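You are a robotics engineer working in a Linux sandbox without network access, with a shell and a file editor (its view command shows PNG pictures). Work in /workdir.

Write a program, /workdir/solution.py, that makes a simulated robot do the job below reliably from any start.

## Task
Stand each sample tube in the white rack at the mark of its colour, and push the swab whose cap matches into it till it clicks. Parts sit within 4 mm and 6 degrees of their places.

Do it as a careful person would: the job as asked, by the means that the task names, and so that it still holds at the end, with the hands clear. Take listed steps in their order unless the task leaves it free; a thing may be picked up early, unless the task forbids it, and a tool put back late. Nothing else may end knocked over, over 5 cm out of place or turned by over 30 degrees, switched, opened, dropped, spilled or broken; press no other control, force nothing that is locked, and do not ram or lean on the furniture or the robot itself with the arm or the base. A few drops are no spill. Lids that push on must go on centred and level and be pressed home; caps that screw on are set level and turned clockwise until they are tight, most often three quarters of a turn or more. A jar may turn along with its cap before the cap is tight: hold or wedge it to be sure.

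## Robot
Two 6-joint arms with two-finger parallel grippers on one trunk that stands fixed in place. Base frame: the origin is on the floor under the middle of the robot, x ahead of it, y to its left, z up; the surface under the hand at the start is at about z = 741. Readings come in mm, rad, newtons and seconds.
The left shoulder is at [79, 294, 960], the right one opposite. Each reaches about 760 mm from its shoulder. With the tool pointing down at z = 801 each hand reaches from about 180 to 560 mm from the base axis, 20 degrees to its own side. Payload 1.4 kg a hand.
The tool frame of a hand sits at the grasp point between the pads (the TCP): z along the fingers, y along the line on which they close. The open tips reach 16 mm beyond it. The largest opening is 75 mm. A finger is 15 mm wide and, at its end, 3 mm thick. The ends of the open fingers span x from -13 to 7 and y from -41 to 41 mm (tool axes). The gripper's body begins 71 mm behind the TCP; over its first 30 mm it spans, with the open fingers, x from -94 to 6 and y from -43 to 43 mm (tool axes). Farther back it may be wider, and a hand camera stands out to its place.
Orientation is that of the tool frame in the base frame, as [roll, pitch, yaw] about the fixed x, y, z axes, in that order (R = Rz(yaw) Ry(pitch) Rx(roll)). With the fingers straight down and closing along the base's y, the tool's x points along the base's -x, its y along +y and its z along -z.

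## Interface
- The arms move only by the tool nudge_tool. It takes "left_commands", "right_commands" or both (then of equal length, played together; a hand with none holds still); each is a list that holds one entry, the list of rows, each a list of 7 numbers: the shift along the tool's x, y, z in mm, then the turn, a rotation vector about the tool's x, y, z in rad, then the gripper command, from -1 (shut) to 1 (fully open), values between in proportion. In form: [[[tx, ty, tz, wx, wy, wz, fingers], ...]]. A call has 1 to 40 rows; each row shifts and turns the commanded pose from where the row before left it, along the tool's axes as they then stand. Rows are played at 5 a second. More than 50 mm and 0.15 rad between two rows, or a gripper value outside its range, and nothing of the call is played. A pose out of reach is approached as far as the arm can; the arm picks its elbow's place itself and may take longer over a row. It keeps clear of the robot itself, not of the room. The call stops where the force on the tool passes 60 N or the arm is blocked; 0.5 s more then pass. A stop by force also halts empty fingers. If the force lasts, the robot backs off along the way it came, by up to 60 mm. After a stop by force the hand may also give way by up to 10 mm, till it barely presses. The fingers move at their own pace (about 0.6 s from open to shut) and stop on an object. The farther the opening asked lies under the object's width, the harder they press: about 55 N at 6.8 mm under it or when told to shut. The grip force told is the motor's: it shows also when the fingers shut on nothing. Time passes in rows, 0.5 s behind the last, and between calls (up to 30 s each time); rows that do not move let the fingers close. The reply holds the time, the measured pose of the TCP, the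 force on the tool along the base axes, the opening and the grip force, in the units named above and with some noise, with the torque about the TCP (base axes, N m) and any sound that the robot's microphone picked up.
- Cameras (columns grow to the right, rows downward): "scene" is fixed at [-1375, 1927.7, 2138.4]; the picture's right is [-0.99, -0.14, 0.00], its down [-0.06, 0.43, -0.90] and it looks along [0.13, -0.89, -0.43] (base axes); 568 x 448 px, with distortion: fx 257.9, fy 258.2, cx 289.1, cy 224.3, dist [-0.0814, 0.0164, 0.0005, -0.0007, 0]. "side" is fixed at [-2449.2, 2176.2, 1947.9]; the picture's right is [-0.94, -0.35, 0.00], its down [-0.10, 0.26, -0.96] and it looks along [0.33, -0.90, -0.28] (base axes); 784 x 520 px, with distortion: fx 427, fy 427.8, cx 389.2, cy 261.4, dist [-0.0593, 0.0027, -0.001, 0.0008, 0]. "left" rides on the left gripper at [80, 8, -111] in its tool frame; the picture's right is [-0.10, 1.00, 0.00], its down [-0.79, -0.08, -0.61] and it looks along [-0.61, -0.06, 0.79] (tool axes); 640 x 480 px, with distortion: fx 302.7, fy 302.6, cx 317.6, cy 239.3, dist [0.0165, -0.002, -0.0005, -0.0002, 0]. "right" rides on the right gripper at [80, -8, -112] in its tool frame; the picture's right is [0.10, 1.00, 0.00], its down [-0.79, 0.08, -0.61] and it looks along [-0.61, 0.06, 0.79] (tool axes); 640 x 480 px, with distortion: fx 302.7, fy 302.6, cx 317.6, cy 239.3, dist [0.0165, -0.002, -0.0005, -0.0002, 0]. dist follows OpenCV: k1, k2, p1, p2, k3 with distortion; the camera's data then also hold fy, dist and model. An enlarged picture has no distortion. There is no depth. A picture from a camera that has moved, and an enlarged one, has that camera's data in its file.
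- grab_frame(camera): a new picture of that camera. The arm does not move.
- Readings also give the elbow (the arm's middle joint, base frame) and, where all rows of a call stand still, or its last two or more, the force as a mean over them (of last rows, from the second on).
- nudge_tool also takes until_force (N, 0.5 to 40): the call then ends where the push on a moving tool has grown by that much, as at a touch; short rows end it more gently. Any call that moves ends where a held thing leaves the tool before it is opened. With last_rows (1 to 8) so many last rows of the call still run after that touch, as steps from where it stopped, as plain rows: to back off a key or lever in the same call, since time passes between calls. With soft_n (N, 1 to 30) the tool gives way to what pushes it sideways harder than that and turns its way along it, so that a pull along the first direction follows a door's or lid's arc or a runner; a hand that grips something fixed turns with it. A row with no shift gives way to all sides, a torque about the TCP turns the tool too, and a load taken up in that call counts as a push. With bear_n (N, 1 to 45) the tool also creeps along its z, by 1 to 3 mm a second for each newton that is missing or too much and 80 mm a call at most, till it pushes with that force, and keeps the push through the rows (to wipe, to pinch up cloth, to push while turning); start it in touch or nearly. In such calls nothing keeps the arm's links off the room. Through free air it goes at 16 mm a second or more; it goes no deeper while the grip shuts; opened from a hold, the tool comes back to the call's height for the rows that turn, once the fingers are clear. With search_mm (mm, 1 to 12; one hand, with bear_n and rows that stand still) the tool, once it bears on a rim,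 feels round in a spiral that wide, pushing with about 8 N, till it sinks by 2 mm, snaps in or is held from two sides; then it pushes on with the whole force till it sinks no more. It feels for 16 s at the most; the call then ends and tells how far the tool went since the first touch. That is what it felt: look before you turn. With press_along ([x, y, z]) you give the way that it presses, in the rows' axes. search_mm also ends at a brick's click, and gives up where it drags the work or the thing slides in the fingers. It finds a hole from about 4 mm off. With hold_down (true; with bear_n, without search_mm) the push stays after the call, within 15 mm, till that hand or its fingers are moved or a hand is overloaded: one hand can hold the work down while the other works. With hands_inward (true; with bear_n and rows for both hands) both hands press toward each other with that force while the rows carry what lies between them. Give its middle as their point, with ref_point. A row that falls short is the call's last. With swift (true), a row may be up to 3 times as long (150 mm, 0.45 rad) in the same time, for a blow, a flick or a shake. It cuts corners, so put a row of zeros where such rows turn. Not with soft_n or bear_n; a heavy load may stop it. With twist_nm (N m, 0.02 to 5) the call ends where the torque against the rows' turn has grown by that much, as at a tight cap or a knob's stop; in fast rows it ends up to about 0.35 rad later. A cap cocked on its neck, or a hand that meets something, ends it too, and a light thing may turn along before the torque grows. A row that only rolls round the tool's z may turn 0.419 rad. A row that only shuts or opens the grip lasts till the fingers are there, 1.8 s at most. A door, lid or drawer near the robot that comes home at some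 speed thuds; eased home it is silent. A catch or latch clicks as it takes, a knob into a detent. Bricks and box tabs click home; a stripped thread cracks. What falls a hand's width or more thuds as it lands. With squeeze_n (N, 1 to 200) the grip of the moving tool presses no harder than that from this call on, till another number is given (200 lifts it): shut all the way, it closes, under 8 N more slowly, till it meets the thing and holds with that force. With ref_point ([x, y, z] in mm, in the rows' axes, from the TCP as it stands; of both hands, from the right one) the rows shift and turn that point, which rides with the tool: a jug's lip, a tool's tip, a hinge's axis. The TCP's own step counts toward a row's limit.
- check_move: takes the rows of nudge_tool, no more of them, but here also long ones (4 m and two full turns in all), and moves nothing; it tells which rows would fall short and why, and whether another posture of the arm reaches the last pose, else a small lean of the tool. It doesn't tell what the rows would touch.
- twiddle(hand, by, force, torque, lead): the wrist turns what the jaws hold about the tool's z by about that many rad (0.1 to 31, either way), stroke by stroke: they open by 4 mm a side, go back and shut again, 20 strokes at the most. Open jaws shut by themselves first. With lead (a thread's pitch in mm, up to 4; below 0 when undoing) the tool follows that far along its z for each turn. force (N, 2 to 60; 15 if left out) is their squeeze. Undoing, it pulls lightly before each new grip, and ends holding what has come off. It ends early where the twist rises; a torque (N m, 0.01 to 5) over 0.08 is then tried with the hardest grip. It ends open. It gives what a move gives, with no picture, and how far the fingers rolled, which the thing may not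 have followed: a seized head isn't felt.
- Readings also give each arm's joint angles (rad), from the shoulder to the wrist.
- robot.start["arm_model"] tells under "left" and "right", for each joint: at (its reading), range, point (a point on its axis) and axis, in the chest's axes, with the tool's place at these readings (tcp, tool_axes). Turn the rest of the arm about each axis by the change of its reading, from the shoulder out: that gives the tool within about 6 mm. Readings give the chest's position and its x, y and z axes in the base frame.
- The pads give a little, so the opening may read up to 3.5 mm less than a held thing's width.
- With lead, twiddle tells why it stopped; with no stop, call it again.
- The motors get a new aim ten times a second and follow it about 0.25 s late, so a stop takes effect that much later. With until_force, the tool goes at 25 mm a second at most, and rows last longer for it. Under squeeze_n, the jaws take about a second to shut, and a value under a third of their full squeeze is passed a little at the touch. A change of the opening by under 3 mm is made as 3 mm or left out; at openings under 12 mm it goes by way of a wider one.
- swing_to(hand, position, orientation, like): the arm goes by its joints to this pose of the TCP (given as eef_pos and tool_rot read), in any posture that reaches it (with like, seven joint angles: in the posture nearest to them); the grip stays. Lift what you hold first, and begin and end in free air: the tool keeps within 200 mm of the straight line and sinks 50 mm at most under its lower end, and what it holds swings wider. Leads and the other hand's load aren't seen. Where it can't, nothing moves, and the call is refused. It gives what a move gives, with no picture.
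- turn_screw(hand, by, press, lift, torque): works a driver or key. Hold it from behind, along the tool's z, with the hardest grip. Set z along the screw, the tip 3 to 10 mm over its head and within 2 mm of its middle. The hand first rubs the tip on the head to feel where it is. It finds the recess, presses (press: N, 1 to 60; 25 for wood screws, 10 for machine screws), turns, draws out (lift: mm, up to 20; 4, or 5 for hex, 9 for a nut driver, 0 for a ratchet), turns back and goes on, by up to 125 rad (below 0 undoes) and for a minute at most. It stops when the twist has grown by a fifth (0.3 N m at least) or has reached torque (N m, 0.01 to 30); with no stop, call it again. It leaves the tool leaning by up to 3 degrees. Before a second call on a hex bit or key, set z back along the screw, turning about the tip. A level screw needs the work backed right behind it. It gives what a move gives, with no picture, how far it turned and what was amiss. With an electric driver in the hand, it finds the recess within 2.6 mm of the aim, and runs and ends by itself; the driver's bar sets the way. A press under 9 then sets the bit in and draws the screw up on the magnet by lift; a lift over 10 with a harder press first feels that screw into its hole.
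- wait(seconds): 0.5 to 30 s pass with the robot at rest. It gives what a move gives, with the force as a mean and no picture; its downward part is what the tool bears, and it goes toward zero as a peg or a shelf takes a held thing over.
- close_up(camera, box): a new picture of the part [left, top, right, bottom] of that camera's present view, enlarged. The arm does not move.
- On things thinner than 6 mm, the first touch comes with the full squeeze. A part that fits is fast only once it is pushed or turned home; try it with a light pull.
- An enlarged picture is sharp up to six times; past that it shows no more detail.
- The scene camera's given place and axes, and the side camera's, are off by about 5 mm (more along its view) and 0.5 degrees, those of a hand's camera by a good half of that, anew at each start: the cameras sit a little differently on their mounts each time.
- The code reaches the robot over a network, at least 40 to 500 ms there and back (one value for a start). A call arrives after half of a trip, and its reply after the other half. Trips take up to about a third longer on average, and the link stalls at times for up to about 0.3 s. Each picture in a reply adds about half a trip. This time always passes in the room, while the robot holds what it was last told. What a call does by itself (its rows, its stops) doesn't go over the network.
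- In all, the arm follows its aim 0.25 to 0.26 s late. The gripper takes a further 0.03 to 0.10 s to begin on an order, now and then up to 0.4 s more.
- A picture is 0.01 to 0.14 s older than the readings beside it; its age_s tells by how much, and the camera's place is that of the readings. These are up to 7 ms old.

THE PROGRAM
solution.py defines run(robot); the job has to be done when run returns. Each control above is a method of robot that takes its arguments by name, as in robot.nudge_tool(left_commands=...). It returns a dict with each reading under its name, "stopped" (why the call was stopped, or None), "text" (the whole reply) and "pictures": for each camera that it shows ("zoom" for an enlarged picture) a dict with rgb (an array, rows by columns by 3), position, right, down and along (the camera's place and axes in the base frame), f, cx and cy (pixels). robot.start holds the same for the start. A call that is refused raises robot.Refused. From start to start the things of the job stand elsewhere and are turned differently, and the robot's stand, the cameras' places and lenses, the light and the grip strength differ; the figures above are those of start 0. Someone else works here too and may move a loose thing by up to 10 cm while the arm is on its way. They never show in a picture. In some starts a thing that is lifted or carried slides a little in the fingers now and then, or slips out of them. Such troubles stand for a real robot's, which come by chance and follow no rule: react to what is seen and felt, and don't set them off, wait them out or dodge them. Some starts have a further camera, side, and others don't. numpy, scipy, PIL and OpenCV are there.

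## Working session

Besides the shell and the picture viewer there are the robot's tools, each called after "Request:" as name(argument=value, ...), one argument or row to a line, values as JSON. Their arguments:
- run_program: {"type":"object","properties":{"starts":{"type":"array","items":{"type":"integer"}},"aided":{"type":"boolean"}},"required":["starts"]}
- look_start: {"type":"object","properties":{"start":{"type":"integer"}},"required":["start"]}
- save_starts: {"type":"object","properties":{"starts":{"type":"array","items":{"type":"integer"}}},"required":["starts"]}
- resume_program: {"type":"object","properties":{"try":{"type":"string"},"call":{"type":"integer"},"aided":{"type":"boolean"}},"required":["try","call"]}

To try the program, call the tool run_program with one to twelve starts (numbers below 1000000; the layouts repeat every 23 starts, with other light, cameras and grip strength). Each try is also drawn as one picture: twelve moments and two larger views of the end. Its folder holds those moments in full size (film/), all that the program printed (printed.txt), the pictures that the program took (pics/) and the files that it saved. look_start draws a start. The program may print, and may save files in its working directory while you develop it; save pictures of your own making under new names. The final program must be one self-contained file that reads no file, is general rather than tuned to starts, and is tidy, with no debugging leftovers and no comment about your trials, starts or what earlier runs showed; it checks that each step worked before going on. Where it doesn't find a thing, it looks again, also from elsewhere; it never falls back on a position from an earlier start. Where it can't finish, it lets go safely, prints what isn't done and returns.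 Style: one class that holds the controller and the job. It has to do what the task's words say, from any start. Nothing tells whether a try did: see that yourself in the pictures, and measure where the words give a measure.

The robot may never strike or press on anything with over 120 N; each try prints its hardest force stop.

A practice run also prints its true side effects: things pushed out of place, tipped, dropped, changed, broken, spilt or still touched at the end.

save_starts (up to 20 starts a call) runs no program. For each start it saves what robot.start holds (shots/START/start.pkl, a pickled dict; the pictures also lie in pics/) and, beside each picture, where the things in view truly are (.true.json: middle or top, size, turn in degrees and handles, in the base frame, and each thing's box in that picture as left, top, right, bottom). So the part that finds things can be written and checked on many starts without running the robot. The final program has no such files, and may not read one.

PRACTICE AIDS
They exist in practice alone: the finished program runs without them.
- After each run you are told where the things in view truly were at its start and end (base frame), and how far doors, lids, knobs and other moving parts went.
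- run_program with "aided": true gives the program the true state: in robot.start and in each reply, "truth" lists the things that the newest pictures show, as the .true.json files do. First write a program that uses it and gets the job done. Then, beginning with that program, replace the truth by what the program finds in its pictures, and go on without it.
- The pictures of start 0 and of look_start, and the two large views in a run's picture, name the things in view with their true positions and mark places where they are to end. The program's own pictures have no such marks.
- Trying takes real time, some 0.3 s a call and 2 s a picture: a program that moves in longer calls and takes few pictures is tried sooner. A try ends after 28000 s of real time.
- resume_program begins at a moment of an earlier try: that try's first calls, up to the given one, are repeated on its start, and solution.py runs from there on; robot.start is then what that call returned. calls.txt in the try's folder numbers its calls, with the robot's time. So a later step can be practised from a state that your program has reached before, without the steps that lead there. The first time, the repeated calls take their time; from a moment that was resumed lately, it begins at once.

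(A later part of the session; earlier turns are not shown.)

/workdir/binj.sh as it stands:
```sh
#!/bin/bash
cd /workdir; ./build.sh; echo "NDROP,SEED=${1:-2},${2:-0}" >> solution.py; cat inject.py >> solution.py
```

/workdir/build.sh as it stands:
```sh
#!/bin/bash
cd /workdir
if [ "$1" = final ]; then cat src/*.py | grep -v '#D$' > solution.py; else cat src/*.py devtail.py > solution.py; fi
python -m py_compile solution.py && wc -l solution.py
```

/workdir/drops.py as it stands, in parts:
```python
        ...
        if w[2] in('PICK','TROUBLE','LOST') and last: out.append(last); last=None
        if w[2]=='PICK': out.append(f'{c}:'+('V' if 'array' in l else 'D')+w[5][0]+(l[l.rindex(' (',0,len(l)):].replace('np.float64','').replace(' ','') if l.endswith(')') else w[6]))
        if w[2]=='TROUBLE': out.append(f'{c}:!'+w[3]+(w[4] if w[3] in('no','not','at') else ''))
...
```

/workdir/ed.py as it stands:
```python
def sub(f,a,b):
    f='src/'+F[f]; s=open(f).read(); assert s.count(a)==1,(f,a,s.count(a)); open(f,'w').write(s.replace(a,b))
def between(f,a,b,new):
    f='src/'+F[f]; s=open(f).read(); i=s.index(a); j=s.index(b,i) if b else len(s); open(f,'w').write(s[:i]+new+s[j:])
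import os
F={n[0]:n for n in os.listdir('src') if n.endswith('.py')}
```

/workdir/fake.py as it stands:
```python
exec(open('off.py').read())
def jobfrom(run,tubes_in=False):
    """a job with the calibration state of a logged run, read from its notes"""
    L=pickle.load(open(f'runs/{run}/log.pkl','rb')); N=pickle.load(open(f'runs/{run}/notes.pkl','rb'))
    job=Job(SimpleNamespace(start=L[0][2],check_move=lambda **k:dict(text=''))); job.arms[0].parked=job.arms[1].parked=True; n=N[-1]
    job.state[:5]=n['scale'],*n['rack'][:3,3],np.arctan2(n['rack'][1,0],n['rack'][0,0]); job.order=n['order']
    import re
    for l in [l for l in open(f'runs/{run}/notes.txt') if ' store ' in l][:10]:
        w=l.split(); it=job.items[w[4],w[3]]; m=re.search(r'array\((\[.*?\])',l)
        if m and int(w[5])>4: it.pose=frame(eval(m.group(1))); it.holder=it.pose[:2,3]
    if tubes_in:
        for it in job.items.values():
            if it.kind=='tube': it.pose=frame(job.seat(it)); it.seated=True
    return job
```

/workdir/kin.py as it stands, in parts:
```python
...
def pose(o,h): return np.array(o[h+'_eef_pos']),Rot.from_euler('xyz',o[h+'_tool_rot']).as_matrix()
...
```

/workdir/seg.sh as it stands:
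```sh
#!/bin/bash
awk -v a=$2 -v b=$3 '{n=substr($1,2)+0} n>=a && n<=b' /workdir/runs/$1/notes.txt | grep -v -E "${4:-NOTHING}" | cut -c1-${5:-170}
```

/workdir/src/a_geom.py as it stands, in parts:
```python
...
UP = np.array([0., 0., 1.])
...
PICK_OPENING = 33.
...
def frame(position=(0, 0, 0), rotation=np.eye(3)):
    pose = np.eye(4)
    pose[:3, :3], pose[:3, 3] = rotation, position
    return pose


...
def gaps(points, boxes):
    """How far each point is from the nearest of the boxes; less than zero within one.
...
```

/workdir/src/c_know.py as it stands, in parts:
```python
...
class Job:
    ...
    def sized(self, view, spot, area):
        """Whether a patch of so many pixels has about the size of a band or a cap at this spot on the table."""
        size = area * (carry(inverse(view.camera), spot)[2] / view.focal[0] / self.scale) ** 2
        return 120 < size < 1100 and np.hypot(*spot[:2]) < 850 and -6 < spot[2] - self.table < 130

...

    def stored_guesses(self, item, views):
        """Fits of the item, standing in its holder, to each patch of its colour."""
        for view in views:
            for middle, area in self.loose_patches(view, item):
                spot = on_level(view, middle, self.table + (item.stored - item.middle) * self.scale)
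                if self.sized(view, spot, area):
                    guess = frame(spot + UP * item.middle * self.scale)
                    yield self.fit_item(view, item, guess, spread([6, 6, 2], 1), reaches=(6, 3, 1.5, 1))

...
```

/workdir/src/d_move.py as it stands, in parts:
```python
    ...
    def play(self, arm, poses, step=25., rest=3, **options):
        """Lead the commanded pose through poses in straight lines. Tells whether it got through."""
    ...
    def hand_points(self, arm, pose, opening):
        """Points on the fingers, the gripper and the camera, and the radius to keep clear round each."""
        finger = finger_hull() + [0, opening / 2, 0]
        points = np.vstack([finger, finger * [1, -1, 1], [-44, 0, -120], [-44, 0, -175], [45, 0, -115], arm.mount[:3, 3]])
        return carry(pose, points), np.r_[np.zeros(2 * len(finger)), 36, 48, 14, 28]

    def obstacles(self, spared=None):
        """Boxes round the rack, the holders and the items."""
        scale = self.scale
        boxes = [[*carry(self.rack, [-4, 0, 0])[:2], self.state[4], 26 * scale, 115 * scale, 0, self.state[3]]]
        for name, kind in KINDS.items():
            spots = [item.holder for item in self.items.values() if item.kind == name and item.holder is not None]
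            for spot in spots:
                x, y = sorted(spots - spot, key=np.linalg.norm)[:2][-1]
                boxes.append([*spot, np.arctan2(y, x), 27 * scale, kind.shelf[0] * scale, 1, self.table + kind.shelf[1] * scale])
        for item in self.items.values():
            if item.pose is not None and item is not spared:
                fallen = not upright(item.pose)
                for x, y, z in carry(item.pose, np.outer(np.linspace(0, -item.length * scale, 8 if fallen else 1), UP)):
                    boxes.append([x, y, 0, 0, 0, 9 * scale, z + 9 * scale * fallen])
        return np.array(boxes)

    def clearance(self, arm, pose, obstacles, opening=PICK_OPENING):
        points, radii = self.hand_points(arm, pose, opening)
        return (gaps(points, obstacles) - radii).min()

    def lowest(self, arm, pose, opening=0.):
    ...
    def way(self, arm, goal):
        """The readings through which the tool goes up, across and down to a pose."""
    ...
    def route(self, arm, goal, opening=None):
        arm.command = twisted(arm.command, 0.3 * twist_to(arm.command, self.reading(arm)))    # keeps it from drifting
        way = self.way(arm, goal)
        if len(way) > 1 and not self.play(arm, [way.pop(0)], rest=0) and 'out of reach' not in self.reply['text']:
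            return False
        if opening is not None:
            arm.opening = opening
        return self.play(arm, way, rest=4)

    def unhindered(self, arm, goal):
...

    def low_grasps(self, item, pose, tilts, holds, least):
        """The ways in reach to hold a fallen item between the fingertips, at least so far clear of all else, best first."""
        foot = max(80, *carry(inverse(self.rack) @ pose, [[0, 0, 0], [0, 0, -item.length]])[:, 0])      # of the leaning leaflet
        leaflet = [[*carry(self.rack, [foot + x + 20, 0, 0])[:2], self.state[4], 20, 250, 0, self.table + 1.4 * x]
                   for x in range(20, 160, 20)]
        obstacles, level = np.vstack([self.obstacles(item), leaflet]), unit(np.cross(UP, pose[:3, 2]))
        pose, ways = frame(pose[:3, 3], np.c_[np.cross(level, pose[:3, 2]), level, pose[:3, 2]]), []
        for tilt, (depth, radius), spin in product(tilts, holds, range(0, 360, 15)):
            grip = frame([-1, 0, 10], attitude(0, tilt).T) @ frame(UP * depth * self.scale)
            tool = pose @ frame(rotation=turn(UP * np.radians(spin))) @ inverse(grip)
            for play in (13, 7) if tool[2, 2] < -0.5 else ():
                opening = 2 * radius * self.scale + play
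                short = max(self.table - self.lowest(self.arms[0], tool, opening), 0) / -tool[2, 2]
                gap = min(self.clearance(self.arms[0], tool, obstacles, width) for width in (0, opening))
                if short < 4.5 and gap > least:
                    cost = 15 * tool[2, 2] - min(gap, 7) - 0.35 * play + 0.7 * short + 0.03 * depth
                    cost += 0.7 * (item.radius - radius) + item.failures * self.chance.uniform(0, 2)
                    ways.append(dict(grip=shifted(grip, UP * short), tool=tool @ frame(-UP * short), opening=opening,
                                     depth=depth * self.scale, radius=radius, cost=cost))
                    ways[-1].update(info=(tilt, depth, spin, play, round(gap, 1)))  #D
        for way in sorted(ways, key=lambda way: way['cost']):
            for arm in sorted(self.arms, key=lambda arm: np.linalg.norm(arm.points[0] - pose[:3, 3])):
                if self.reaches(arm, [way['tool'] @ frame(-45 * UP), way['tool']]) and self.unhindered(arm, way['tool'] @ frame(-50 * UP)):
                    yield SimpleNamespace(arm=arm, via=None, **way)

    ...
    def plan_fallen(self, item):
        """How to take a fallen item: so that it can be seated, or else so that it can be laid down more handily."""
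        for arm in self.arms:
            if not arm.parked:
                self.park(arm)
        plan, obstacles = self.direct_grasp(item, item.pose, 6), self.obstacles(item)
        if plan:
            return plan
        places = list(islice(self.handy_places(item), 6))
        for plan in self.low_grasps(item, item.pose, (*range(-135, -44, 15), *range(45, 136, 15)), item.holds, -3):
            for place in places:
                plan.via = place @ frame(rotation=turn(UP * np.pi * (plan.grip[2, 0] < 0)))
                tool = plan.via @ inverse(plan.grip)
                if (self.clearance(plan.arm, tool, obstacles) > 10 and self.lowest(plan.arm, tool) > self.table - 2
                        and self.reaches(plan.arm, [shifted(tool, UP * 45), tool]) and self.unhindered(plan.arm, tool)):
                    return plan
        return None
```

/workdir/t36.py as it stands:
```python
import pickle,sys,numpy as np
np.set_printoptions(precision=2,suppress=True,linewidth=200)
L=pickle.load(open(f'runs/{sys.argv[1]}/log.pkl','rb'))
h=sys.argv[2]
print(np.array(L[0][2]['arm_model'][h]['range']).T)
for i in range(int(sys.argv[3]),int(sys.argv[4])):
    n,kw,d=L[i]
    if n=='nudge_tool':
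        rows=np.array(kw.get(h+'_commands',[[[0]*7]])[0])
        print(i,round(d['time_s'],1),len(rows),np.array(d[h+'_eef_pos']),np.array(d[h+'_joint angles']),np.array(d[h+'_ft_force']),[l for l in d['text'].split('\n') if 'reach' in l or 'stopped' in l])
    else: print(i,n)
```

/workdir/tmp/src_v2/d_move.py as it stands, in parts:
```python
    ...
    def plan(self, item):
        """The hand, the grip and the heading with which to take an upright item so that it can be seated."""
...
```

```bash
cd /workdir && grep -E "DROP|PICK|TROUBLE|reply" runs/022_start121/notes.txt | grep -v -E "as much as|snap" | sed 's/np.float64//g; s/array//g' | cut -c1-125 | sed -n 14,75p
```

```text
[317 444s] PICK purple tube right 63 False 0 (63, 13, 0, 13, (8.3))
[341 487s] PICK red tube left 25 False -7 
[371 535s] PICK green tube left 31 False -8 
[399 580s] PICK blue swab right 25 False 15 
[404 593s] TROUBLE not there blue swab
[458 640s] PICK blue swab right 75 (([389.35, -36.38, 737.1 ]), ([0.08, 1.  , 0.  ])) 0 (75, 8, 345, 13, (1.1))
[483 701s] PICK blue swab left 53 False 0 (53, 8, 315, 7, (38.5))
[494 721s] reply ['stopped in row 5 (left hand): the force on the tool passed its limit at 61 N (the readings are from after 
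[496 727s] TROUBLE no hold blue swab 0.0
[548 773s] PICK blue swab right 105 (([380.32,  53.58, 737.06]), ([0.08, 1.  , 0.  ])) 0 (105, 8, 0, 13, (22.0))
[567 824s] PICK blue swab left 53 False 0 (53, 8, 0, 13, (17.6))
[570 832s] TROUBLE elsewhere blue swab
[605 841s] PICK blue swab right 120 (([381.33,  52.75, 738.06]), ([0.08, 1.  , 0.  ])) 0 (120, 8, 345, 13, (37.6))
[608 859s] TROUBLE not there blue swab
[626 893s] PICK blue swab left 53 False 0 (53, 8, 345, 7, (11.0))
[636 914s] TROUBLE no hold blue swab 0.0
[678 997s] reply ["left hand out of reach, approached as far as the arm can: row 5 (row 5: the arm would meet the robot's bod
[686 1010s] PICK blue swab left 58 False 0 (58, 8, 330, 13, (11.9))
[726 1075s] PICK red swab right 37 False 20 
[731 1092s] TROUBLE not there red swab
[745 1111s] reply ["right hand out of reach, approached as far as the arm can: row 10 (row 10: the arm would meet the robot's
[804 1176s] PICK red swab left 75 (([389.11, -37.34, 738.69]), ([0.08, 1.  , 0.  ])) 0 (-75, 8, 180, 13, (15.5))
[819 1213s] reply ['heard: thud', 'stopped in row 8 (left hand): the held thing left the tool; the commanded pose is now the 
[892 1300s] PICK red swab left 105 (([380.55,  52.42, 738.64]), ([0.08, 1.  , 0.  ])) 0 (-105, 62, 120, 13, (43.8))
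[895 1322s] TROUBLE not there red swab
[945 1422s] reply ["left hand out of reach, approached as far as the arm can: row 5 (row 5: the arm would meet the robot's bo
[950 1429s] reply ["right hand out of reach, approached as far as the arm can: row 5 (row 5: the arm would meet the robot's b
[955 1431s] PICK green swab right 31 False 12 
[958 1438s] TROUBLE not there green swab
[972 1459s] reply ["right hand out of reach, approached as far as the arm can: row 10 (row 10: the arm would meet the robot's
[982 1480s] PICK green swab right 63 False 0 (63, 8, 345, 13, (9.3))
[1013 1539s] TROUBLE plug
[1023 1554s] TROUBLE plug
[1029 1563s] TROUBLE plug
[1040 1576s] PICK purple swab right 25 False 10 
[1043 1583s] TROUBLE not there purple swab
[1057 1602s] reply ["right hand out of reach, approached as far as the arm can: row 10 (row 10: the arm would meet the robot'
[1067 1623s] PICK purple swab right 31 False 0 (31, 8, 60, 13, (37.0))
[1081 1647s] reply ['heard: thud, thud'] None
[1082 1655s] DROP purple swab [ 440.8 -106.1  945.2] 15 26
[1082 1655s] TROUBLE finish purple swab True
[1129 1736s] reply ["left hand out of reach, approached as far as the arm can: row 7 (row 7: the arm would meet the robot's b
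[1132 1738s] PICK yellow swab right 31 False 23 
[1137 1750s] TROUBLE not there yellow swab
[1178 1770s] TROUBLE no plan yellow swab
[1235 1834s] PICK yellow swab right 120 (([380.62,  52.64, 738.62]), ([0.08, 1.  , 0.  ])) 0 (120, 8, 0, 13, (1.1))
[1248 1875s] DROP yellow swab [374.3  39.  785.7] 6 24
[1272 1922s] PICK yellow swab right 63 False 0 (63, 8, 0, 13, (7.3))
[1273 1922s] reply ['right hand out of reach, approached as far as the arm can: row 2 (row 2: joint 4 at its end (1 is at the
[1274 1924s] reply ['stopped in row 29 (right hand): the force on the tool passed its limit at 85 N (the readings are from af
[1274 1930s] TROUBLE travel yellow swab
[1278 1937s] PICK yellow swab right 63 False 0 (63, 8, 0, 13, (7.3))
[1280 1938s] reply ['stopped in row 26 (right hand): the force on the tool passed its limit at 104 N (the readings are from a
[1280 1945s] TROUBLE travel yellow swab
[1284 1952s] PICK yellow swab right 63 False 0 (63, 8, 0, 13, (7.3))
[1286 1953s] reply ['stopped in row 26 (right hand): the force on the tool passed its limit at 73 N (the readings are from af
[1286 1960s] TROUBLE travel yellow swab
[1290 1967s] PICK yellow swab right 63 False 0 (63, 8, 0, 13, (7.3))
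[1292 1968s] reply ['stopped in row 26 (right hand): the force on the tool passed its limit at 72 N (the readings are from af
[1292 1975s] TROUBLE travel yellow swab
[1296 1982s] PICK yellow swab right 63 False 0 (63, 8, 0, 7, (7.3))
[1299 1990s] TROUBLE not there yellow swab
```

```bash
cd /workdir && ./seg.sh 022_start121 243 297 'NOTHING' 150 | sed 's/np.float64//g; s/array//g' | head -30; python t36.py 022_start121 right 244 262 | grep -v -E "close_up" | cut -c1-120; grep -E "close_up|grab" runs/022_start121/calls.txt | awk '$1>195 && $1<300 {printf "%s ", $1}'
```

```text
[243 323s] PICK purple tube right 90 (([389.62, -33.56, 737.59]), ([0.08, 1.  , 0.  ])) 0 (90, 45, 15, 7, (4.2))
[246 344s] sight purple tube 56 0.9 [ 0.22 -1.66 -2.71] [ 607.36 -129.51  735.4 ] [  5.45 -57.04]
[246 344s] settle 0 [  4.31  -2.23 -16.8 ] [-0.46 -0.29 -0.77]
[247 346s] settle 1 [ 0.22 -0.47  0.27] [-0.34 -0.39 -0.49]
[248 346s] sight purple tube 51 0.82 [-0.2  -0.36 -0.2 ] [ 607.15 -129.87  735.2 ] [  5.43 -57.04]
[248 346s] settle 0 [ 2.62 -0.73 -9.37] [-0.32 -0.38 -0.57]
[249 348s] settle 1 [-0.16 -0.6  -0.03] [-0.32 -0.39 -0.46]
[250 348s] reply ["stopped in row 10 (right hand): the force on the tool changed by as much as was asked; the commanded pose now lies on the row's lin
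[255 367s] settle 0 [ 2.56 -2.58  0.  ] [-0.54 -0.28  0.7 ]
[256 368s] settle 1 [0.2  0.73 0.59] [-0.54 -0.29  0.81]
[297 384s] PICK purple tube right 90 (([387.57, -12.6 , 737.59]), ([ 0.27, -0.96,  0.  ])) 0 (90, 13, 0, 13, (34.1))
[[-2.58 -1.54  0.    0.03 -1.54  0.03 -2.06]
 [ 3.02  2.06  0.    3.05  1.54  3.11  2.06]]
244 336.6 1 [ 274.4 -370.   984.9] [-0.38 -0.43  0.    2.16  0.97  1.42 -0.24] [-1.2  1.5 -1. ] []
245 343.6 31 [589.1 -79.6 798.6] [0.33 1.07 0.   0.98 0.83 1.61 1.82] [-0.3  0.4  1.9] []
247 345.8 6 [593.4 -81.3 781.6] [0.33 1.11 0.   0.96 0.8  1.61 1.82] [-1.9  0.1  1.6] []
249 347.8 5 [596.3 -81.4 772.3] [0.33 1.14 0.   0.94 0.79 1.61 1.82] [-3.8 -1.4  1.3] []
250 350.4 13 [597.8 -80.8 754.8] [0.32 1.2  0.   0.9  0.79 1.6  1.82] [3.4 0.7 2.7] ["stopped in row 10 (right hand): th
251 352.9 7 [599.6 -80.5 754.6] [0.33 1.19 0.   0.92 0.76 1.61 1.82] [6.7 2.3 0.4] []
252 355.5 9 [594.6 -82.7 805.2] [0.33 1.08 0.   0.93 0.86 1.61 1.82] [ 7.1  1.5 -1.6] []
253 356.8 3 [597.3 -81.8 872.1] [0.33 1.04 0.   0.74 1.07 1.61 1.82] [ 0.2  0.7 -1.7] []
254 365.5 40 [382.  -71.5 783.6] [ 0.68  0.76  0.    1.57  0.79  1.53 -0.77] [0.3 0.  1.5] []
255 366.6 2 [382.  -71.5 783.6] [ 0.68  0.76  0.    1.57  0.79  1.53 -0.77] [-0.2  0.1  1.6] []
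256 368.4 5 [384.4 -74.8 783. ] [ 0.67  0.76  0.    1.57  0.79  1.53 -0.78] [-0.3  0.6  2. ] []
257 372.3 16 [384.2 -75.2 749.9] [ 0.67  0.83  0.    1.59  0.7   1.53 -0.78] [-4.2 -1.6  9.2] []
258 374.0 4 [384.2 -74.9 748.2] [ 0.67  0.84  0.    1.59  0.7   1.53 -0.78] [-5.  -1.1  6.5] []
259 376.7 10 [383.4 -76.2 780.6] [ 0.67  0.78  0.    1.56  0.8   1.53 -0.78] [ 0.4  0.5 -2. ] []
260 378.4 4 [386.6 -74.7 870.8] [ 0.67  0.64  0.    1.41  1.07  1.53 -0.79] [ 0.   1.3 -1.3] []
261 383.7 23 [ 272.  -368.8  986.1] [-0.38 -0.44  0.    2.16  0.98  1.43 -0.24] [ 0.8  0.8 -1.3] []
202 205 246 248 
```

```bash
cd /workdir && ls runs/022_start121/film | head -20; grep -E "close_up|grab" runs/022_start121/calls.txt | awk '$1>195 && $1<420 {printf "%s%s ", $1, substr($4,1,1)}'; ./seg.sh 022_start121 297 340 'settle' 150 | sed 's/np.float64//g; s/array//g' | head -12;  python t36.py 022_start121 right 298 345 | grep -v -E "close_up|check" | cut -c1-100
```

```text
00_0s.png
01_72s.png
02_124s.png
03_254s.png
04_487s.png
05_752s.png
06_936s.png
07_1288s.png
08_1758s.png
09_2282s.png
10_2531s.png
11_2812s.png
202g 205g 246c 248c 300c 302c 320c 322c 327c 331c 334c 336c 339c 346c 350c 354c 358c 360c 362c 364c 367c 374c 377c 382c 386c 389c 392c 394c 397c 404c 407g 410g 413g 416g 419g [297 384s] PICK purple tube right 90 (([387.57, -12.6 , 737.59]), ([ 0.27, -0.96,  0.  ])) 0 (90, 13, 0, 13, (34.1))
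[300 403s] sight purple tube 51 0.82 [ 0.38  2.96 -1.83] [389.82 -31.92 734.31] [ 4.47 57.12]
[302 406s] sight purple tube 48 0.77 [-1.1   1.16  0.12] [388.73 -30.76 734.43] [ 4.31 57.13]
[304 408s] reply ["stopped in row 10 (right hand): the force on the tool changed by as much as was asked; the commanded pose now lies on the row's lin
[311 428s] reply ["stopped in row 15 (right hand): the force on the tool changed by as much as was asked; the commanded pose now lies on the row's lin
[317 444s] PICK purple tube right 63 False 0 (63, 13, 0, 13, (8.3))
[320 452s] sight purple tube 56 0.9 [ 1.78 -0.03  1.18] [389.08 -11.6  740.02] [ 16.69 -54.81]
[322 454s] sight purple tube 54 0.87 [-0.14  0.47  0.17] [388.94 -11.14 740.19] [ 16.73 -54.8 ]
[324 456s] reply ["stopped in row 10 (right hand): the force on the tool changed by as much as was asked; the commanded pose now lies on the row's lin
[327 464s] grip purple tube 51 1.0 1 [-13.5    0.04   3.99] lean [61.75 -0.05] w 16.1
[331 473s] grip purple tube 46 0.9 1 [-13.35   0.05   3.75] lean [61.69  0.04] w 16.1
[331 473s] over 20 [-1.91  2.89 23.04] [  1.01 496.72 -13.54 770.61]
[[-2.58 -1.54  0.    0.03 -1.54  0.03 -2.06]
 [ 3.02  2.06  0.    3.05  1.54  3.11  2.06]]
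298 397.5 1 [ 271.8 -369.4  986.8] [-0.38 -0.44  0.    2.16  0.98  1.42 -0.24] [ 2.4 -0.2 -0.9] []
299 403.4 26 [387.3 -41.9 796.1] [ 0.72  0.82  0.    1.41  0.89  1.54 -0.71] [-0.1 -1.   1.7] []
301 405.6 6 [385.3 -40.8 774. ] [ 0.73  0.86  0.    1.43  0.83  1.53 -0.73] [ 0.1 -0.7  1.4] []
303 407.7 5 [384.6 -39.2 766.4] [ 0.73  0.87  0.    1.44  0.81  1.53 -0.73] [-0.7 -0.7  1.6] []
304 410.4 13 [383.7 -40.1 749.1] [ 0.73  0.91  0.    1.45  0.77  1.53 -0.73] [3.8 3.1 3.1] ["stopped
305 413.1 7 [382.2 -38.8 749.3] [ 0.73  0.91  0.    1.46  0.76  1.52 -0.73] [4.5 4.  4.1] []
306 415.6 9 [383.2 -38.8 800.6] [ 0.73  0.81  0.    1.41  0.91  1.52 -0.73] [ 1.   0.7 -3.2] []
307 416.9 3 [386.4 -36.  868.2] [ 0.73  0.73  0.    1.27  1.11  1.52 -0.73] [-0.2 -0.7 -1.1] []
308 425.7 40 [382.3   4.5 782.8] [0.65 0.76 0.   1.59 0.77 1.54 1.98] [ 0.3 -0.5  1.5] []
309 426.6 1 [382.3   4.5 782.8] [0.65 0.76 0.   1.59 0.77 1.54 1.98] [-0.7 -0.9  2.5] []
310 428.3 5 [383.6   2.9 782.4] [0.65 0.76 0.   1.59 0.77 1.54 1.98] [-2.  -0.9  1.7] []
311 432.0 16 [383.7   4.  752. ] [0.65 0.83 0.   1.6  0.69 1.53 1.98] [-0.9 -0.3  5.4] ["stopped in 
312 433.8 4 [388.    6.2 752.6] [0.65 0.83 0.   1.61 0.67 1.53 1.98] [4.  2.4 4. ] []
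313 436.5 10 [383.9   1.7 786.2] [0.64 0.76 0.   1.57 0.8  1.53 1.98] [-0.9  0.5 -1.9] []
314 438.1 4 [386.5   2.2 869.5] [0.64 0.64 0.   1.44 1.05 1.53 1.97] [ 1.3  0.7 -2. ] []
315 444.2 27 [ 277.2 -368.6  983.9] [-0.37 -0.41  0.    2.15  0.97  1.42 -0.21] [2.1 0.1 0.9] []
318 445.8 1 [ 277.3 -368.7  982.5] [-0.37 -0.41  0.    2.15  0.97  1.42 -0.21] [-0.2  2.3  0.6] []
319 452.3 29 [388.6 -20.4 788.7] [0.43 0.75 0.   1.79 0.52 1.06 1.76] [0.  0.1 2.5] []
321 454.4 5 [388.1 -11.9 782.8] [0.45 0.78 0.   1.77 0.5  1.06 1.79] [-2.6 -2.   2.8] []
323 456.4 5 [387.3  -6.9 772.1] [0.46 0.81 0.   1.77 0.46 1.06 1.8 ] [-2.5 -1.4  2.2] []
324 459.1 13 [384.9   2.8 756.3] [0.48 0.86 0.   1.75 0.42 1.06 1.82] [-2.5 -1.4  1.2] ["stopped in 
325 461.7 7 [384.1   3.  756.3] [0.48 0.85 0.   1.76 0.41 1.06 1.83] [ 1.2 -1.7  1. ] []
326 464.2 9 [389.1  -7.9 804.9] [0.45 0.73 0.   1.76 0.55 1.06 1.81] [ 1.2  0.3 -2.9] []
329 466.2 3 [390.2  -6.7 877.7] [0.45 0.58 0.   1.68 0.77 1.06 1.81] [ 0.1  0.1 -2.7] []
330 473.3 32 [494.3 -97.7 878.9] [ 0.54  0.36  0.    2.2  -0.45  1.96  0.3 ] [ 0.5 -0.1  3. ] []
332 475.6 6 [494.6 -98.4 859.3] [ 0.55  0.42  0.    2.22 -0.54  1.97  0.29] [-0.8 -0.4  2.7] []
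333 477.3 5 [ 496.  -100.   860.7] [ 0.54  0.42  0.    2.22 -0.54  1.97  0.29] [-0.8  0.1  2.7] []
335 481.9 17 [498.8 -99.3 821. ] [ 0.55  0.57  0.    2.24 -0.73  1.99  0.28] [-0.9  0.2 -2.8] ["stop
337 484.0 4 [496.4 -99.8 818.2] [ 0.55  0.57  0.    2.24 -0.72  1.99  0.28] [ 0.2 -0.7 -2.6] []
338 486.7 10 [496.2 -99.8 855.1] [ 0.55  0.44  0.    2.22 -0.56  1.99  0.28] [ 1.4  0.1 -2.5] []
342 488.7 2 [499.  -98.7 905.4] [ 0.55  0.31  0.    2.17 -0.4   1.98  0.28] [ 1.1 -0.2 -2.3] []
343 494.6 26 [ 274.4 -368.   983.1] [-0.38 -0.44  0.    2.17  0.96  1.42 -0.22] [ 0.5  0.6 -2.9] []
344 495.5 1 [ 274.4 -368.   983.1] [-0.38 -0.44  0.    2.17  0.96  1.42 -0.22] [-0.1  0.5 -2.9] []
```

```bash
cd /workdir && python show.py 022_start121 "[205,246,331,407]" "cols=2,k=0.8" && python - <<'E'
import cv2,numpy as np
a=cv2.imread('/workdir/tmp/s.png'); f=[cv2.imread(f'/workdir/runs/022_start121/film/{n}.png') for n in ('03_254s','04_487s')]
f=np.hstack(f); f=cv2.resize(f,(a.shape[1],int(f.shape[0]*a.shape[1]/f.shape[1])),interpolation=cv2.INTER_AREA)
cv2.imwrite('/workdir/tmp/s.png',np.vstack([a,f])); print(a.shape,f.shape)
E
```

```text
(768, 1024, 3) (320, 1024, 3)
```

View /workdir/tmp/s.png

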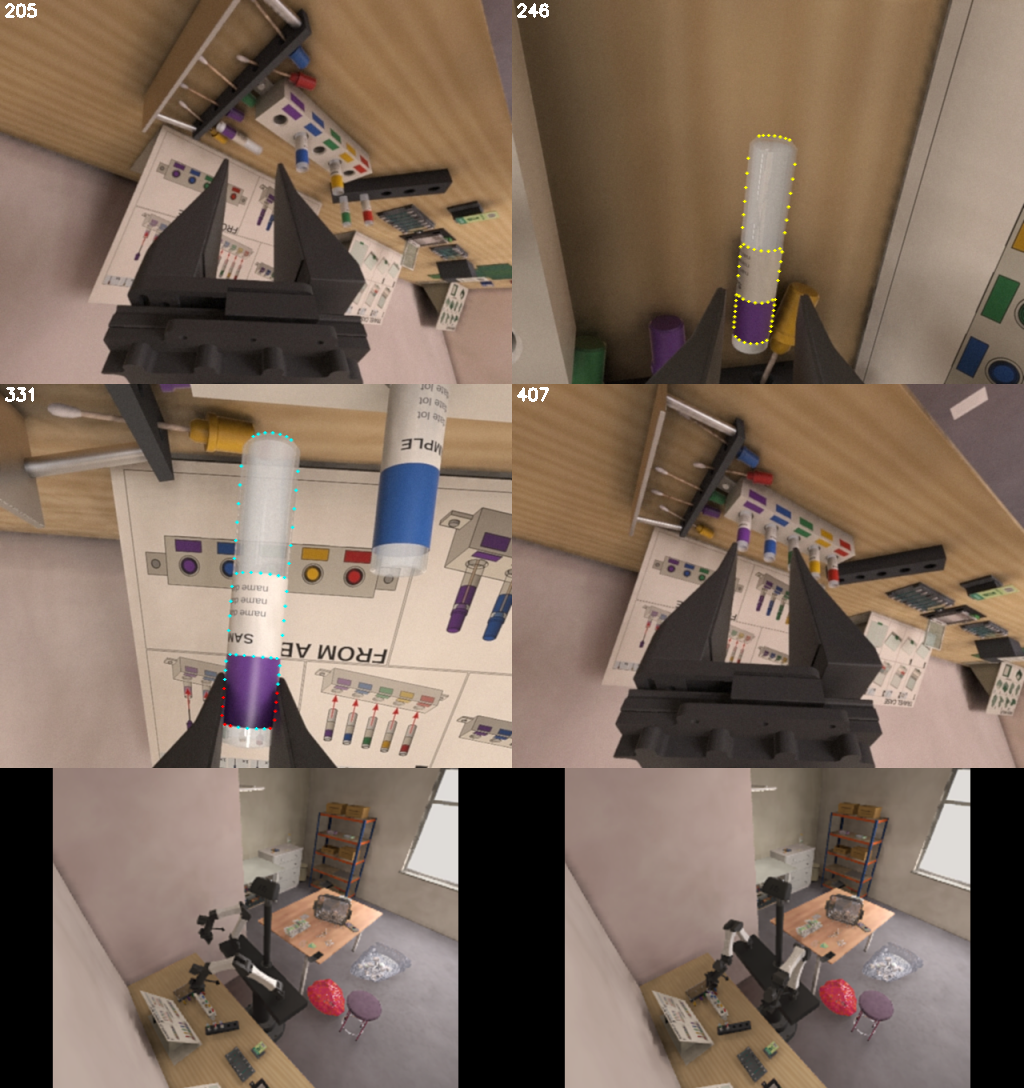

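```bash
cd /workdir && grep -E "close_up|grab" runs/022_start121/calls.txt | awk '$1>14 && $1<204 {printf "%s%s ", $1, substr($4,1,1)}'; echo; grep -E "DROP|PICK|TROUBLE|reply" runs/022_start121/notes.txt | grep -v -E "as much as|snap" | sed 's/np.float64//g; s/array//g' | cut -c1-150 | sed -n 1,12p; python t36.py 022_start121 right 110 136 | grep -v -E "close_up|check" | cut -c1-100 | tail -n +3; python t36.py 022_start121 right 198 206 | grep -v -E "close_up|check" | cut -c1-100 | tail -n +3
```

```text
18g 21g 24g 31c 34c 39c 46g 49g 90c 94c 112c 118c 124c 129c 131c 133c 137c 139c 142c 153c 156c 160c 164c 166c 168c 170c 173c 186c 189c 193c 202g 
[26 44s] PICK yellow tube left 25 False -4 
[42 74s] reply ['heard: thud'] None
[43 80s] DROP yellow tube [492.3  34.5 873.1] 5 18
[43 80s] TROUBLE finish yellow tube True
[87 96s] PICK yellow tube left 90 (([388.23, -12.61, 740.99]), ([ 0.27, -0.96,  0.  ])) 0 (90, 60, 15, 13, (0.5))
[109 156s] PICK yellow tube right 58 False 0 (58, 13, 15, 13, (6.1))
[113 164s] reply ['heard: thud'] None
[148 215s] PICK blue tube left 37 False -11 
[183 266s] PICK purple tube left 43 False -21 
[197 298s] DROP purple tube [508.3 -98.5 872.7] 16 21
[197 298s] TROUBLE finish purple tube True
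[243 323s] PICK purple tube right 90 (([389.62, -33.56, 737.59]), ([0.08, 1.  , 0.  ])) 0 (90, 45, 15, 7, (4.2))
110 157.2 1 [ 274.8 -370.7  986.8] [-0.39 -0.41  0.    2.14  0.99  1.42 -0.23] [-1.1  1.4 -2. ] []
111 163.5 28 [378.7 -19.6 811.4] [0.4  0.61 0.   2.11 0.02 0.94 1.74] [-12.1   2.5  28.5] []
113 165.9 7 [388.3 -33.3 759.9] [0.4  0.73 0.   2.06 0.03 1.07 1.76] [-1.4 -0.3  1.9] []
114 167.9 6 [387.7 -32.6 768.5] [0.39 0.71 0.   2.07 0.03 1.04 1.76] [ 0.2 -0.2  2.5] []
115 169.8 6 [386.6 -27.7 774.9] [0.39 0.71 0.   2.07 0.03 1.01 1.74] [-1.4 -0.1  3.5] []
116 171.5 5 [386.3 -26.2 777. ] [0.4  0.7  0.   2.06 0.03 1.01 1.74] [-3.  -1.3  1.5] []
117 173.2 5 [386.8 -24.7 778.1] [0.4  0.7  0.   2.06 0.04 1.01 1.74] [-3.  -1.1  2. ] []
119 175.5 6 [383.3 -13.8 778.9] [0.43 0.71 0.   2.06 0.02 1.01 1.76] [-2.1 -1.4  2.3] []
120 177.2 5 [384.3 -14.2 776.3] [0.43 0.72 0.   2.05 0.02 1.01 1.76] [-2.9 -1.9  1.9] []
121 180.0 12 [384.4  -0.3 760.6] [ 0.46  0.79  0.    2.01 -0.03  1.    1.79] [ 1.7 -2.1  1.6] ["stop
122 182.5 7 [383.1   0.2 760.1] [ 0.46  0.79  0.    2.02 -0.03  1.    1.79] [-1.8 -1.4  0.9] []
123 185.0 9 [384.4 -14.1 808.6] [0.43 0.62 0.   2.04 0.12 1.   1.76] [ 3.4  1.8 -2.1] []
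126 186.8 3 [388.2 -12.6 875.9] [0.42 0.46 0.   1.98 0.34 1.   1.76] [-0.8  0.7 -2.1] []
127 193.8 31 [476.1  33.1 876.7] [ 0.75  0.53  0.    1.86 -0.19  1.9   0.34] [0.6 0.9 1.7] []
128 195.5 5 [477.2  33.7 877.4] [ 0.75  0.53  0.    1.86 -0.21  1.9   0.33] [ 0.5 -0.7  1.7] []
130 197.7 6 [478.3  31.6 857.1] [ 0.75  0.58  0.    1.89 -0.28  1.9   0.32] [-0.1  0.6  3. ] []
132 199.9 6 [477.6  31.7 861.8] [ 0.76  0.56  0.    1.93 -0.36  1.93  0.31] [-0.1  0.2  2.5] []
134 202.0 5 [475.5  33.6 862. ] [ 0.76  0.56  0.    1.94 -0.36  1.94  0.31] [-1.  -0.2  1.3] []
135 203.8 5 [473.6  33.8 859.8] [ 0.77  0.56  0.    1.94 -0.37  1.94  0.31] [ 0.4 -0.5  3. ] []
198 299.3 1 [ 270.3 -365.4  984.6] [-0.39 -0.47  0.    2.19  0.96  1.4  -0.21] [0.4 0.6 0.7] []
199 305.6 1 [ 270.3 -365.5  984.6] [-0.39 -0.47  0.    2.19  0.96  1.4  -0.21] [ 0.   0.6 -0.5] []
200 306.6 1 [ 267.7 -366.2  982.7] [-0.4  -0.47  0.    2.2   0.96  1.4  -0.21] [ 1.8 -0.6  2.6] []
201 311.1 19 [ 434.7 -105.2  951.4] [ 0.45  0.32  0.    1.59  0.77  1.45 -0.16] [-4.5 -1.1 -1.3] []
202 grab_frame
203 312.4 1 [ 435.7 -106.5  952.2] [ 0.45  0.32  0.    1.59  0.77  1.45 -0.16] [-3.  -1.5 -1.5] []
204 315.3 11 [ 441.7 -210.2  945. ] [ 0.18  0.26  0.    1.68  0.82  1.32 -0.5 ] [ 2.9  0.3 -0.3] []
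205 grab_frame
```

```bash
cd /workdir && ./seg.sh 022_start116 225 272 'settle' 150 | sed 's/np.float64//g; s/array//g' | head -30; grep -E "grab" runs/022_start116/calls.txt | awk '$1>227 && $1<245 {printf "%s ", $1}'; grep "purple tube" runs/022_start116/notes.txt | tail -22 | head -8 | cut -c1-150
```

```text
[227 294s] DROP purple tube [ 418.1 -109.   885.3] 12 23
[227 294s] TROUBLE finish purple tube True
[227 294s] LOST purple tube 0.0
[235 310s] store purple tube 9 (([456.67,   3.4 , 827.87]), ([0.01, 0.  , 1.  ])) 2
[238 314s] store purple tube 4 (([457.11,  25.88, 826.22]), ([ 0., -0.,  1.])) 1
[241 318s] store purple tube 4 (([475.56,   7.07, 827.41]), ([ 0.01, -0.  ,  1.  ])) 1
[244 323s] store purple tube 6 (([476.77,  10.93, 827.15]), ([ 0.01, -0.01,  1.  ])) 1
[249 332s] store purple tube 3 (([426.58, -72.98, 827.96]), ([ 0.01, -0.01,  1.  ])) 1
[252 337s] store purple tube 3 (([424.91, -72.24, 827.99]), ([ 0.01, -0.01,  1.  ])) 2
[257 348s] store purple tube 1 (([430.03,  10.44, 826.52]), ([-0.01,  0.  ,  1.  ])) 2
[260 353s] store purple tube 5 (([437.89, -11.8 , 827.36]), ([0.01, 0.02, 1.  ])) 2
[263 359s] store purple tube 15 (([482.86,  21.22, 826.57]), ([0.01, 0.  , 1.  ])) 2
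[263 359s] store red tube 36 (([449.34, 232.8 , 825.83]), ([-0.  , -0.01,  1.  ])) 4
[263 359s] store green tube 34 (([488.99, 219.64, 825.46]), ([ 0., -0.,  1.])) 3
[268 359s] PICK purple tube right 31 False 7 
[271 367s] sight purple tube 8 0.17 [-0.96 -0.2   1.  ] [481.9   21.01 827.57] [ 0.31 -0.32]
[271 367s] TROUBLE not there purple tube
232 235 238 241 244 [365 524s] sight purple tube 9 0.19 [ 0.16  4.79 -2.4 ] [423.94 -69.18 825.1 ] [-0.61  0.1 ]
[365 524s] TROUBLE not there purple tube
[699 988s] store purple tube 17 (array([550.53, -35.03, 750.1 ]), array([ 0.52, -0.85,  0.05])) 2
[741 994s] PICK purple tube left 120 (array([324.02,   1.2 , 743.23]), array([ 0.13, -0.99,  0.  ])) 0 (120, 30, 0, 13, np.float64(10.0))
[744 1010s] sight purple tube 47 0.76 [ 3.06  4.86 -7.48] [553.59 -30.18 742.63] [ 33.05 -46.8 ]
[747 1014s] sight purple tube 49 0.79 [-0.59 -1.24 -0.06] [553.   -31.41 742.56] [ 33.01 -46.83]
[764 1050s] PICK purple tube left 63 False 0 (63, 13, 30, 7, np.float64(27.2))
[767 1057s] sight purple tube 54 0.87 [ 5.74 -1.12 -1.25] [328.14  -1.15 745.51] [  6.01 -56.98]
```

```bash
cd /workdir && python - <<'E'
from ed import *
sub('d',"""    def clearance(self, arm, pose, obstacles, opening=PICK_OPENING):
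        points, radii = self.hand_points(arm, pose, opening)
        return (gaps(points, obstacles) - radii).min()
""",'''    def clearance(self, arm, pose, obstacles, opening=PICK_OPENING, sway=0.):
        """The hand's least gap to the obstacles, if it may sway by so many rad about the grasp."""
        points, radii = self.hand_points(arm, pose, opening)
        levers = np.maximum(np.linalg.norm(points - pose[:3, 3], axis=1) - 30, 0)
        return (gaps(points, obstacles) - radii - sway * levers).min()
''')
sub('d',"""                gap = min(self.clearance(self.arms[0], tool, obstacles, width) for width in (0, opening))
""","""                gap = min(self.clearance(self.arms[0], tool @ frame(-UP * back), obstacles, width, 0.1)
                          for back, width in ((0, 0), (0, opening), (42, opening)))
""")
sub('d',"if (self.clearance(plan.arm, tool, obstacles) > 10 and","if (self.clearance(plan.arm, tool, obstacles, sway=0.1) > 8 and")
sub('d',"""        return self.play(arm, way, rest=4)
""","""        if len(way) > 1 and (way[-2] - way[-1])[2, 3] > 30:       # down among the things, feeling for them
            return self.play(arm, way[:-1], rest=2) and self.play(arm, way[-1:], 5., until_force=20)
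        return self.play(arm, way, rest=4)
""")
sub('d',"""            spots = [item.holder for item in self.items.values() if item.kind == name and item.holder is not None]
""","""            spots = self.holder_spots(name)
""")
sub('c',"""    def stored_guesses(self, item, views):
        \"\"\"Fits of the item, standing in its holder, to each patch of its colour.\"\"\"
""",'''    def holder_spots(self, kind):
        """Where the items of a kind were seen in their holder."""
        return [item.holder for item in self.items.values() if item.kind == kind and item.holder is not None]

    def stored_guesses(self, item, views):
        """Fits of the item, standing in its holder, to each patch of its colour."""
''')
sub('c',"""                if self.sized(view, spot, area):
                    guess =""","""                away = min((np.linalg.norm(spot[:2] - known) for known in self.holder_spots(item.kind)), default=0)
                if self.sized(view, spot, area) and (item.holder is None or away < 130):
                    guess =""")
E
./build.sh; python t39.py | sed 's/np.float64//g' | cut -c1-330
```

```text
1326 solution.py
4.871661424636841 ('left', (-90, 8, 180, 13, (2.2)), array([[  0.18,   0.98,   0.  ],
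       [313.77, -28.95, 746.53]]))
4.769425392150879 ('right', (-90, 62, 195, 7, (-2.7)), array([[ -0.61,  -0.79,   0.  ],
       [298.03,   8.93, 739.68]]))
77 53 NONE[[-0.9, 0.5], [61.3, -125.3]] NONE[[-0.9, -0.3], [40.7, -86.3]] V105/62:7 V120/8:9 NONE[[-1.0, -0.3], [63.5, 39.9]] V-90/8:9 D53/8:9 V-75/8:9 V-90/8:9 NONE[[-1.0, 0.1], [63.8, -189.8]] NONE[[-0.8, -0.5], [52.1, -80.9]] V-90/8:9
72 54 NONE[[-0.5, -0.9], [40.6, 104.2]] V-90/8:9 V-90/8:-2 NONE[[-0.0, 1.0], [69.3, -152.7]] NONE[[0.3, -1.0], [65.2, 59.9]] NONE[[-0.3, 1.0], [64.0, -89.3]] NONE[[0.9, -0.3], [-47.5, -91.8]] NONE[[-0.3, 0.9], [53.9, -243.3]] NONE[[-0.8, -0.6], [46.4, 42.9]] V90/8:5 D53/8:6 NONE[[-0.8, -0.7], [31.6, -38.3]]
78 35 V-90/8:4 V-105/8:6 V-90/8:5 V105/8:7 V90/62:3 V90/8:1 V90/62:1 V-90/8:9 V-105/8:9 V120/46:9 V-90/8:2 V105/8:9
74 48 V105/46:-1 V-90/8:7 V105/62:9 NONE[[-0.7, -0.7], [41.3, -178.9]] NONE[[-1.0, 0.0], [-66.6, -152.6]] V90/8:9 V-90/8:5 V-90/8:1 V105/46:5 V-90/8:6 NONE[[-0.1, 1.0], [38.4, -63.3]] V90/46:9
```

```bash
cd /workdir && python - <<'E'
from ed import *
sub('d',"def low_grasps(self, item, pose, tilts, holds, least):","def low_grasps(self, item, pose, tilts, holds, least, sway=0.1):")
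sub('d',"obstacles, width, 0.1)","obstacles, width, sway)")
sub('d',"item.holds, -3):","item.holds, -3, 0.05):")
E
./binj.sh 2 5
```

```text
1326 solution.py
```

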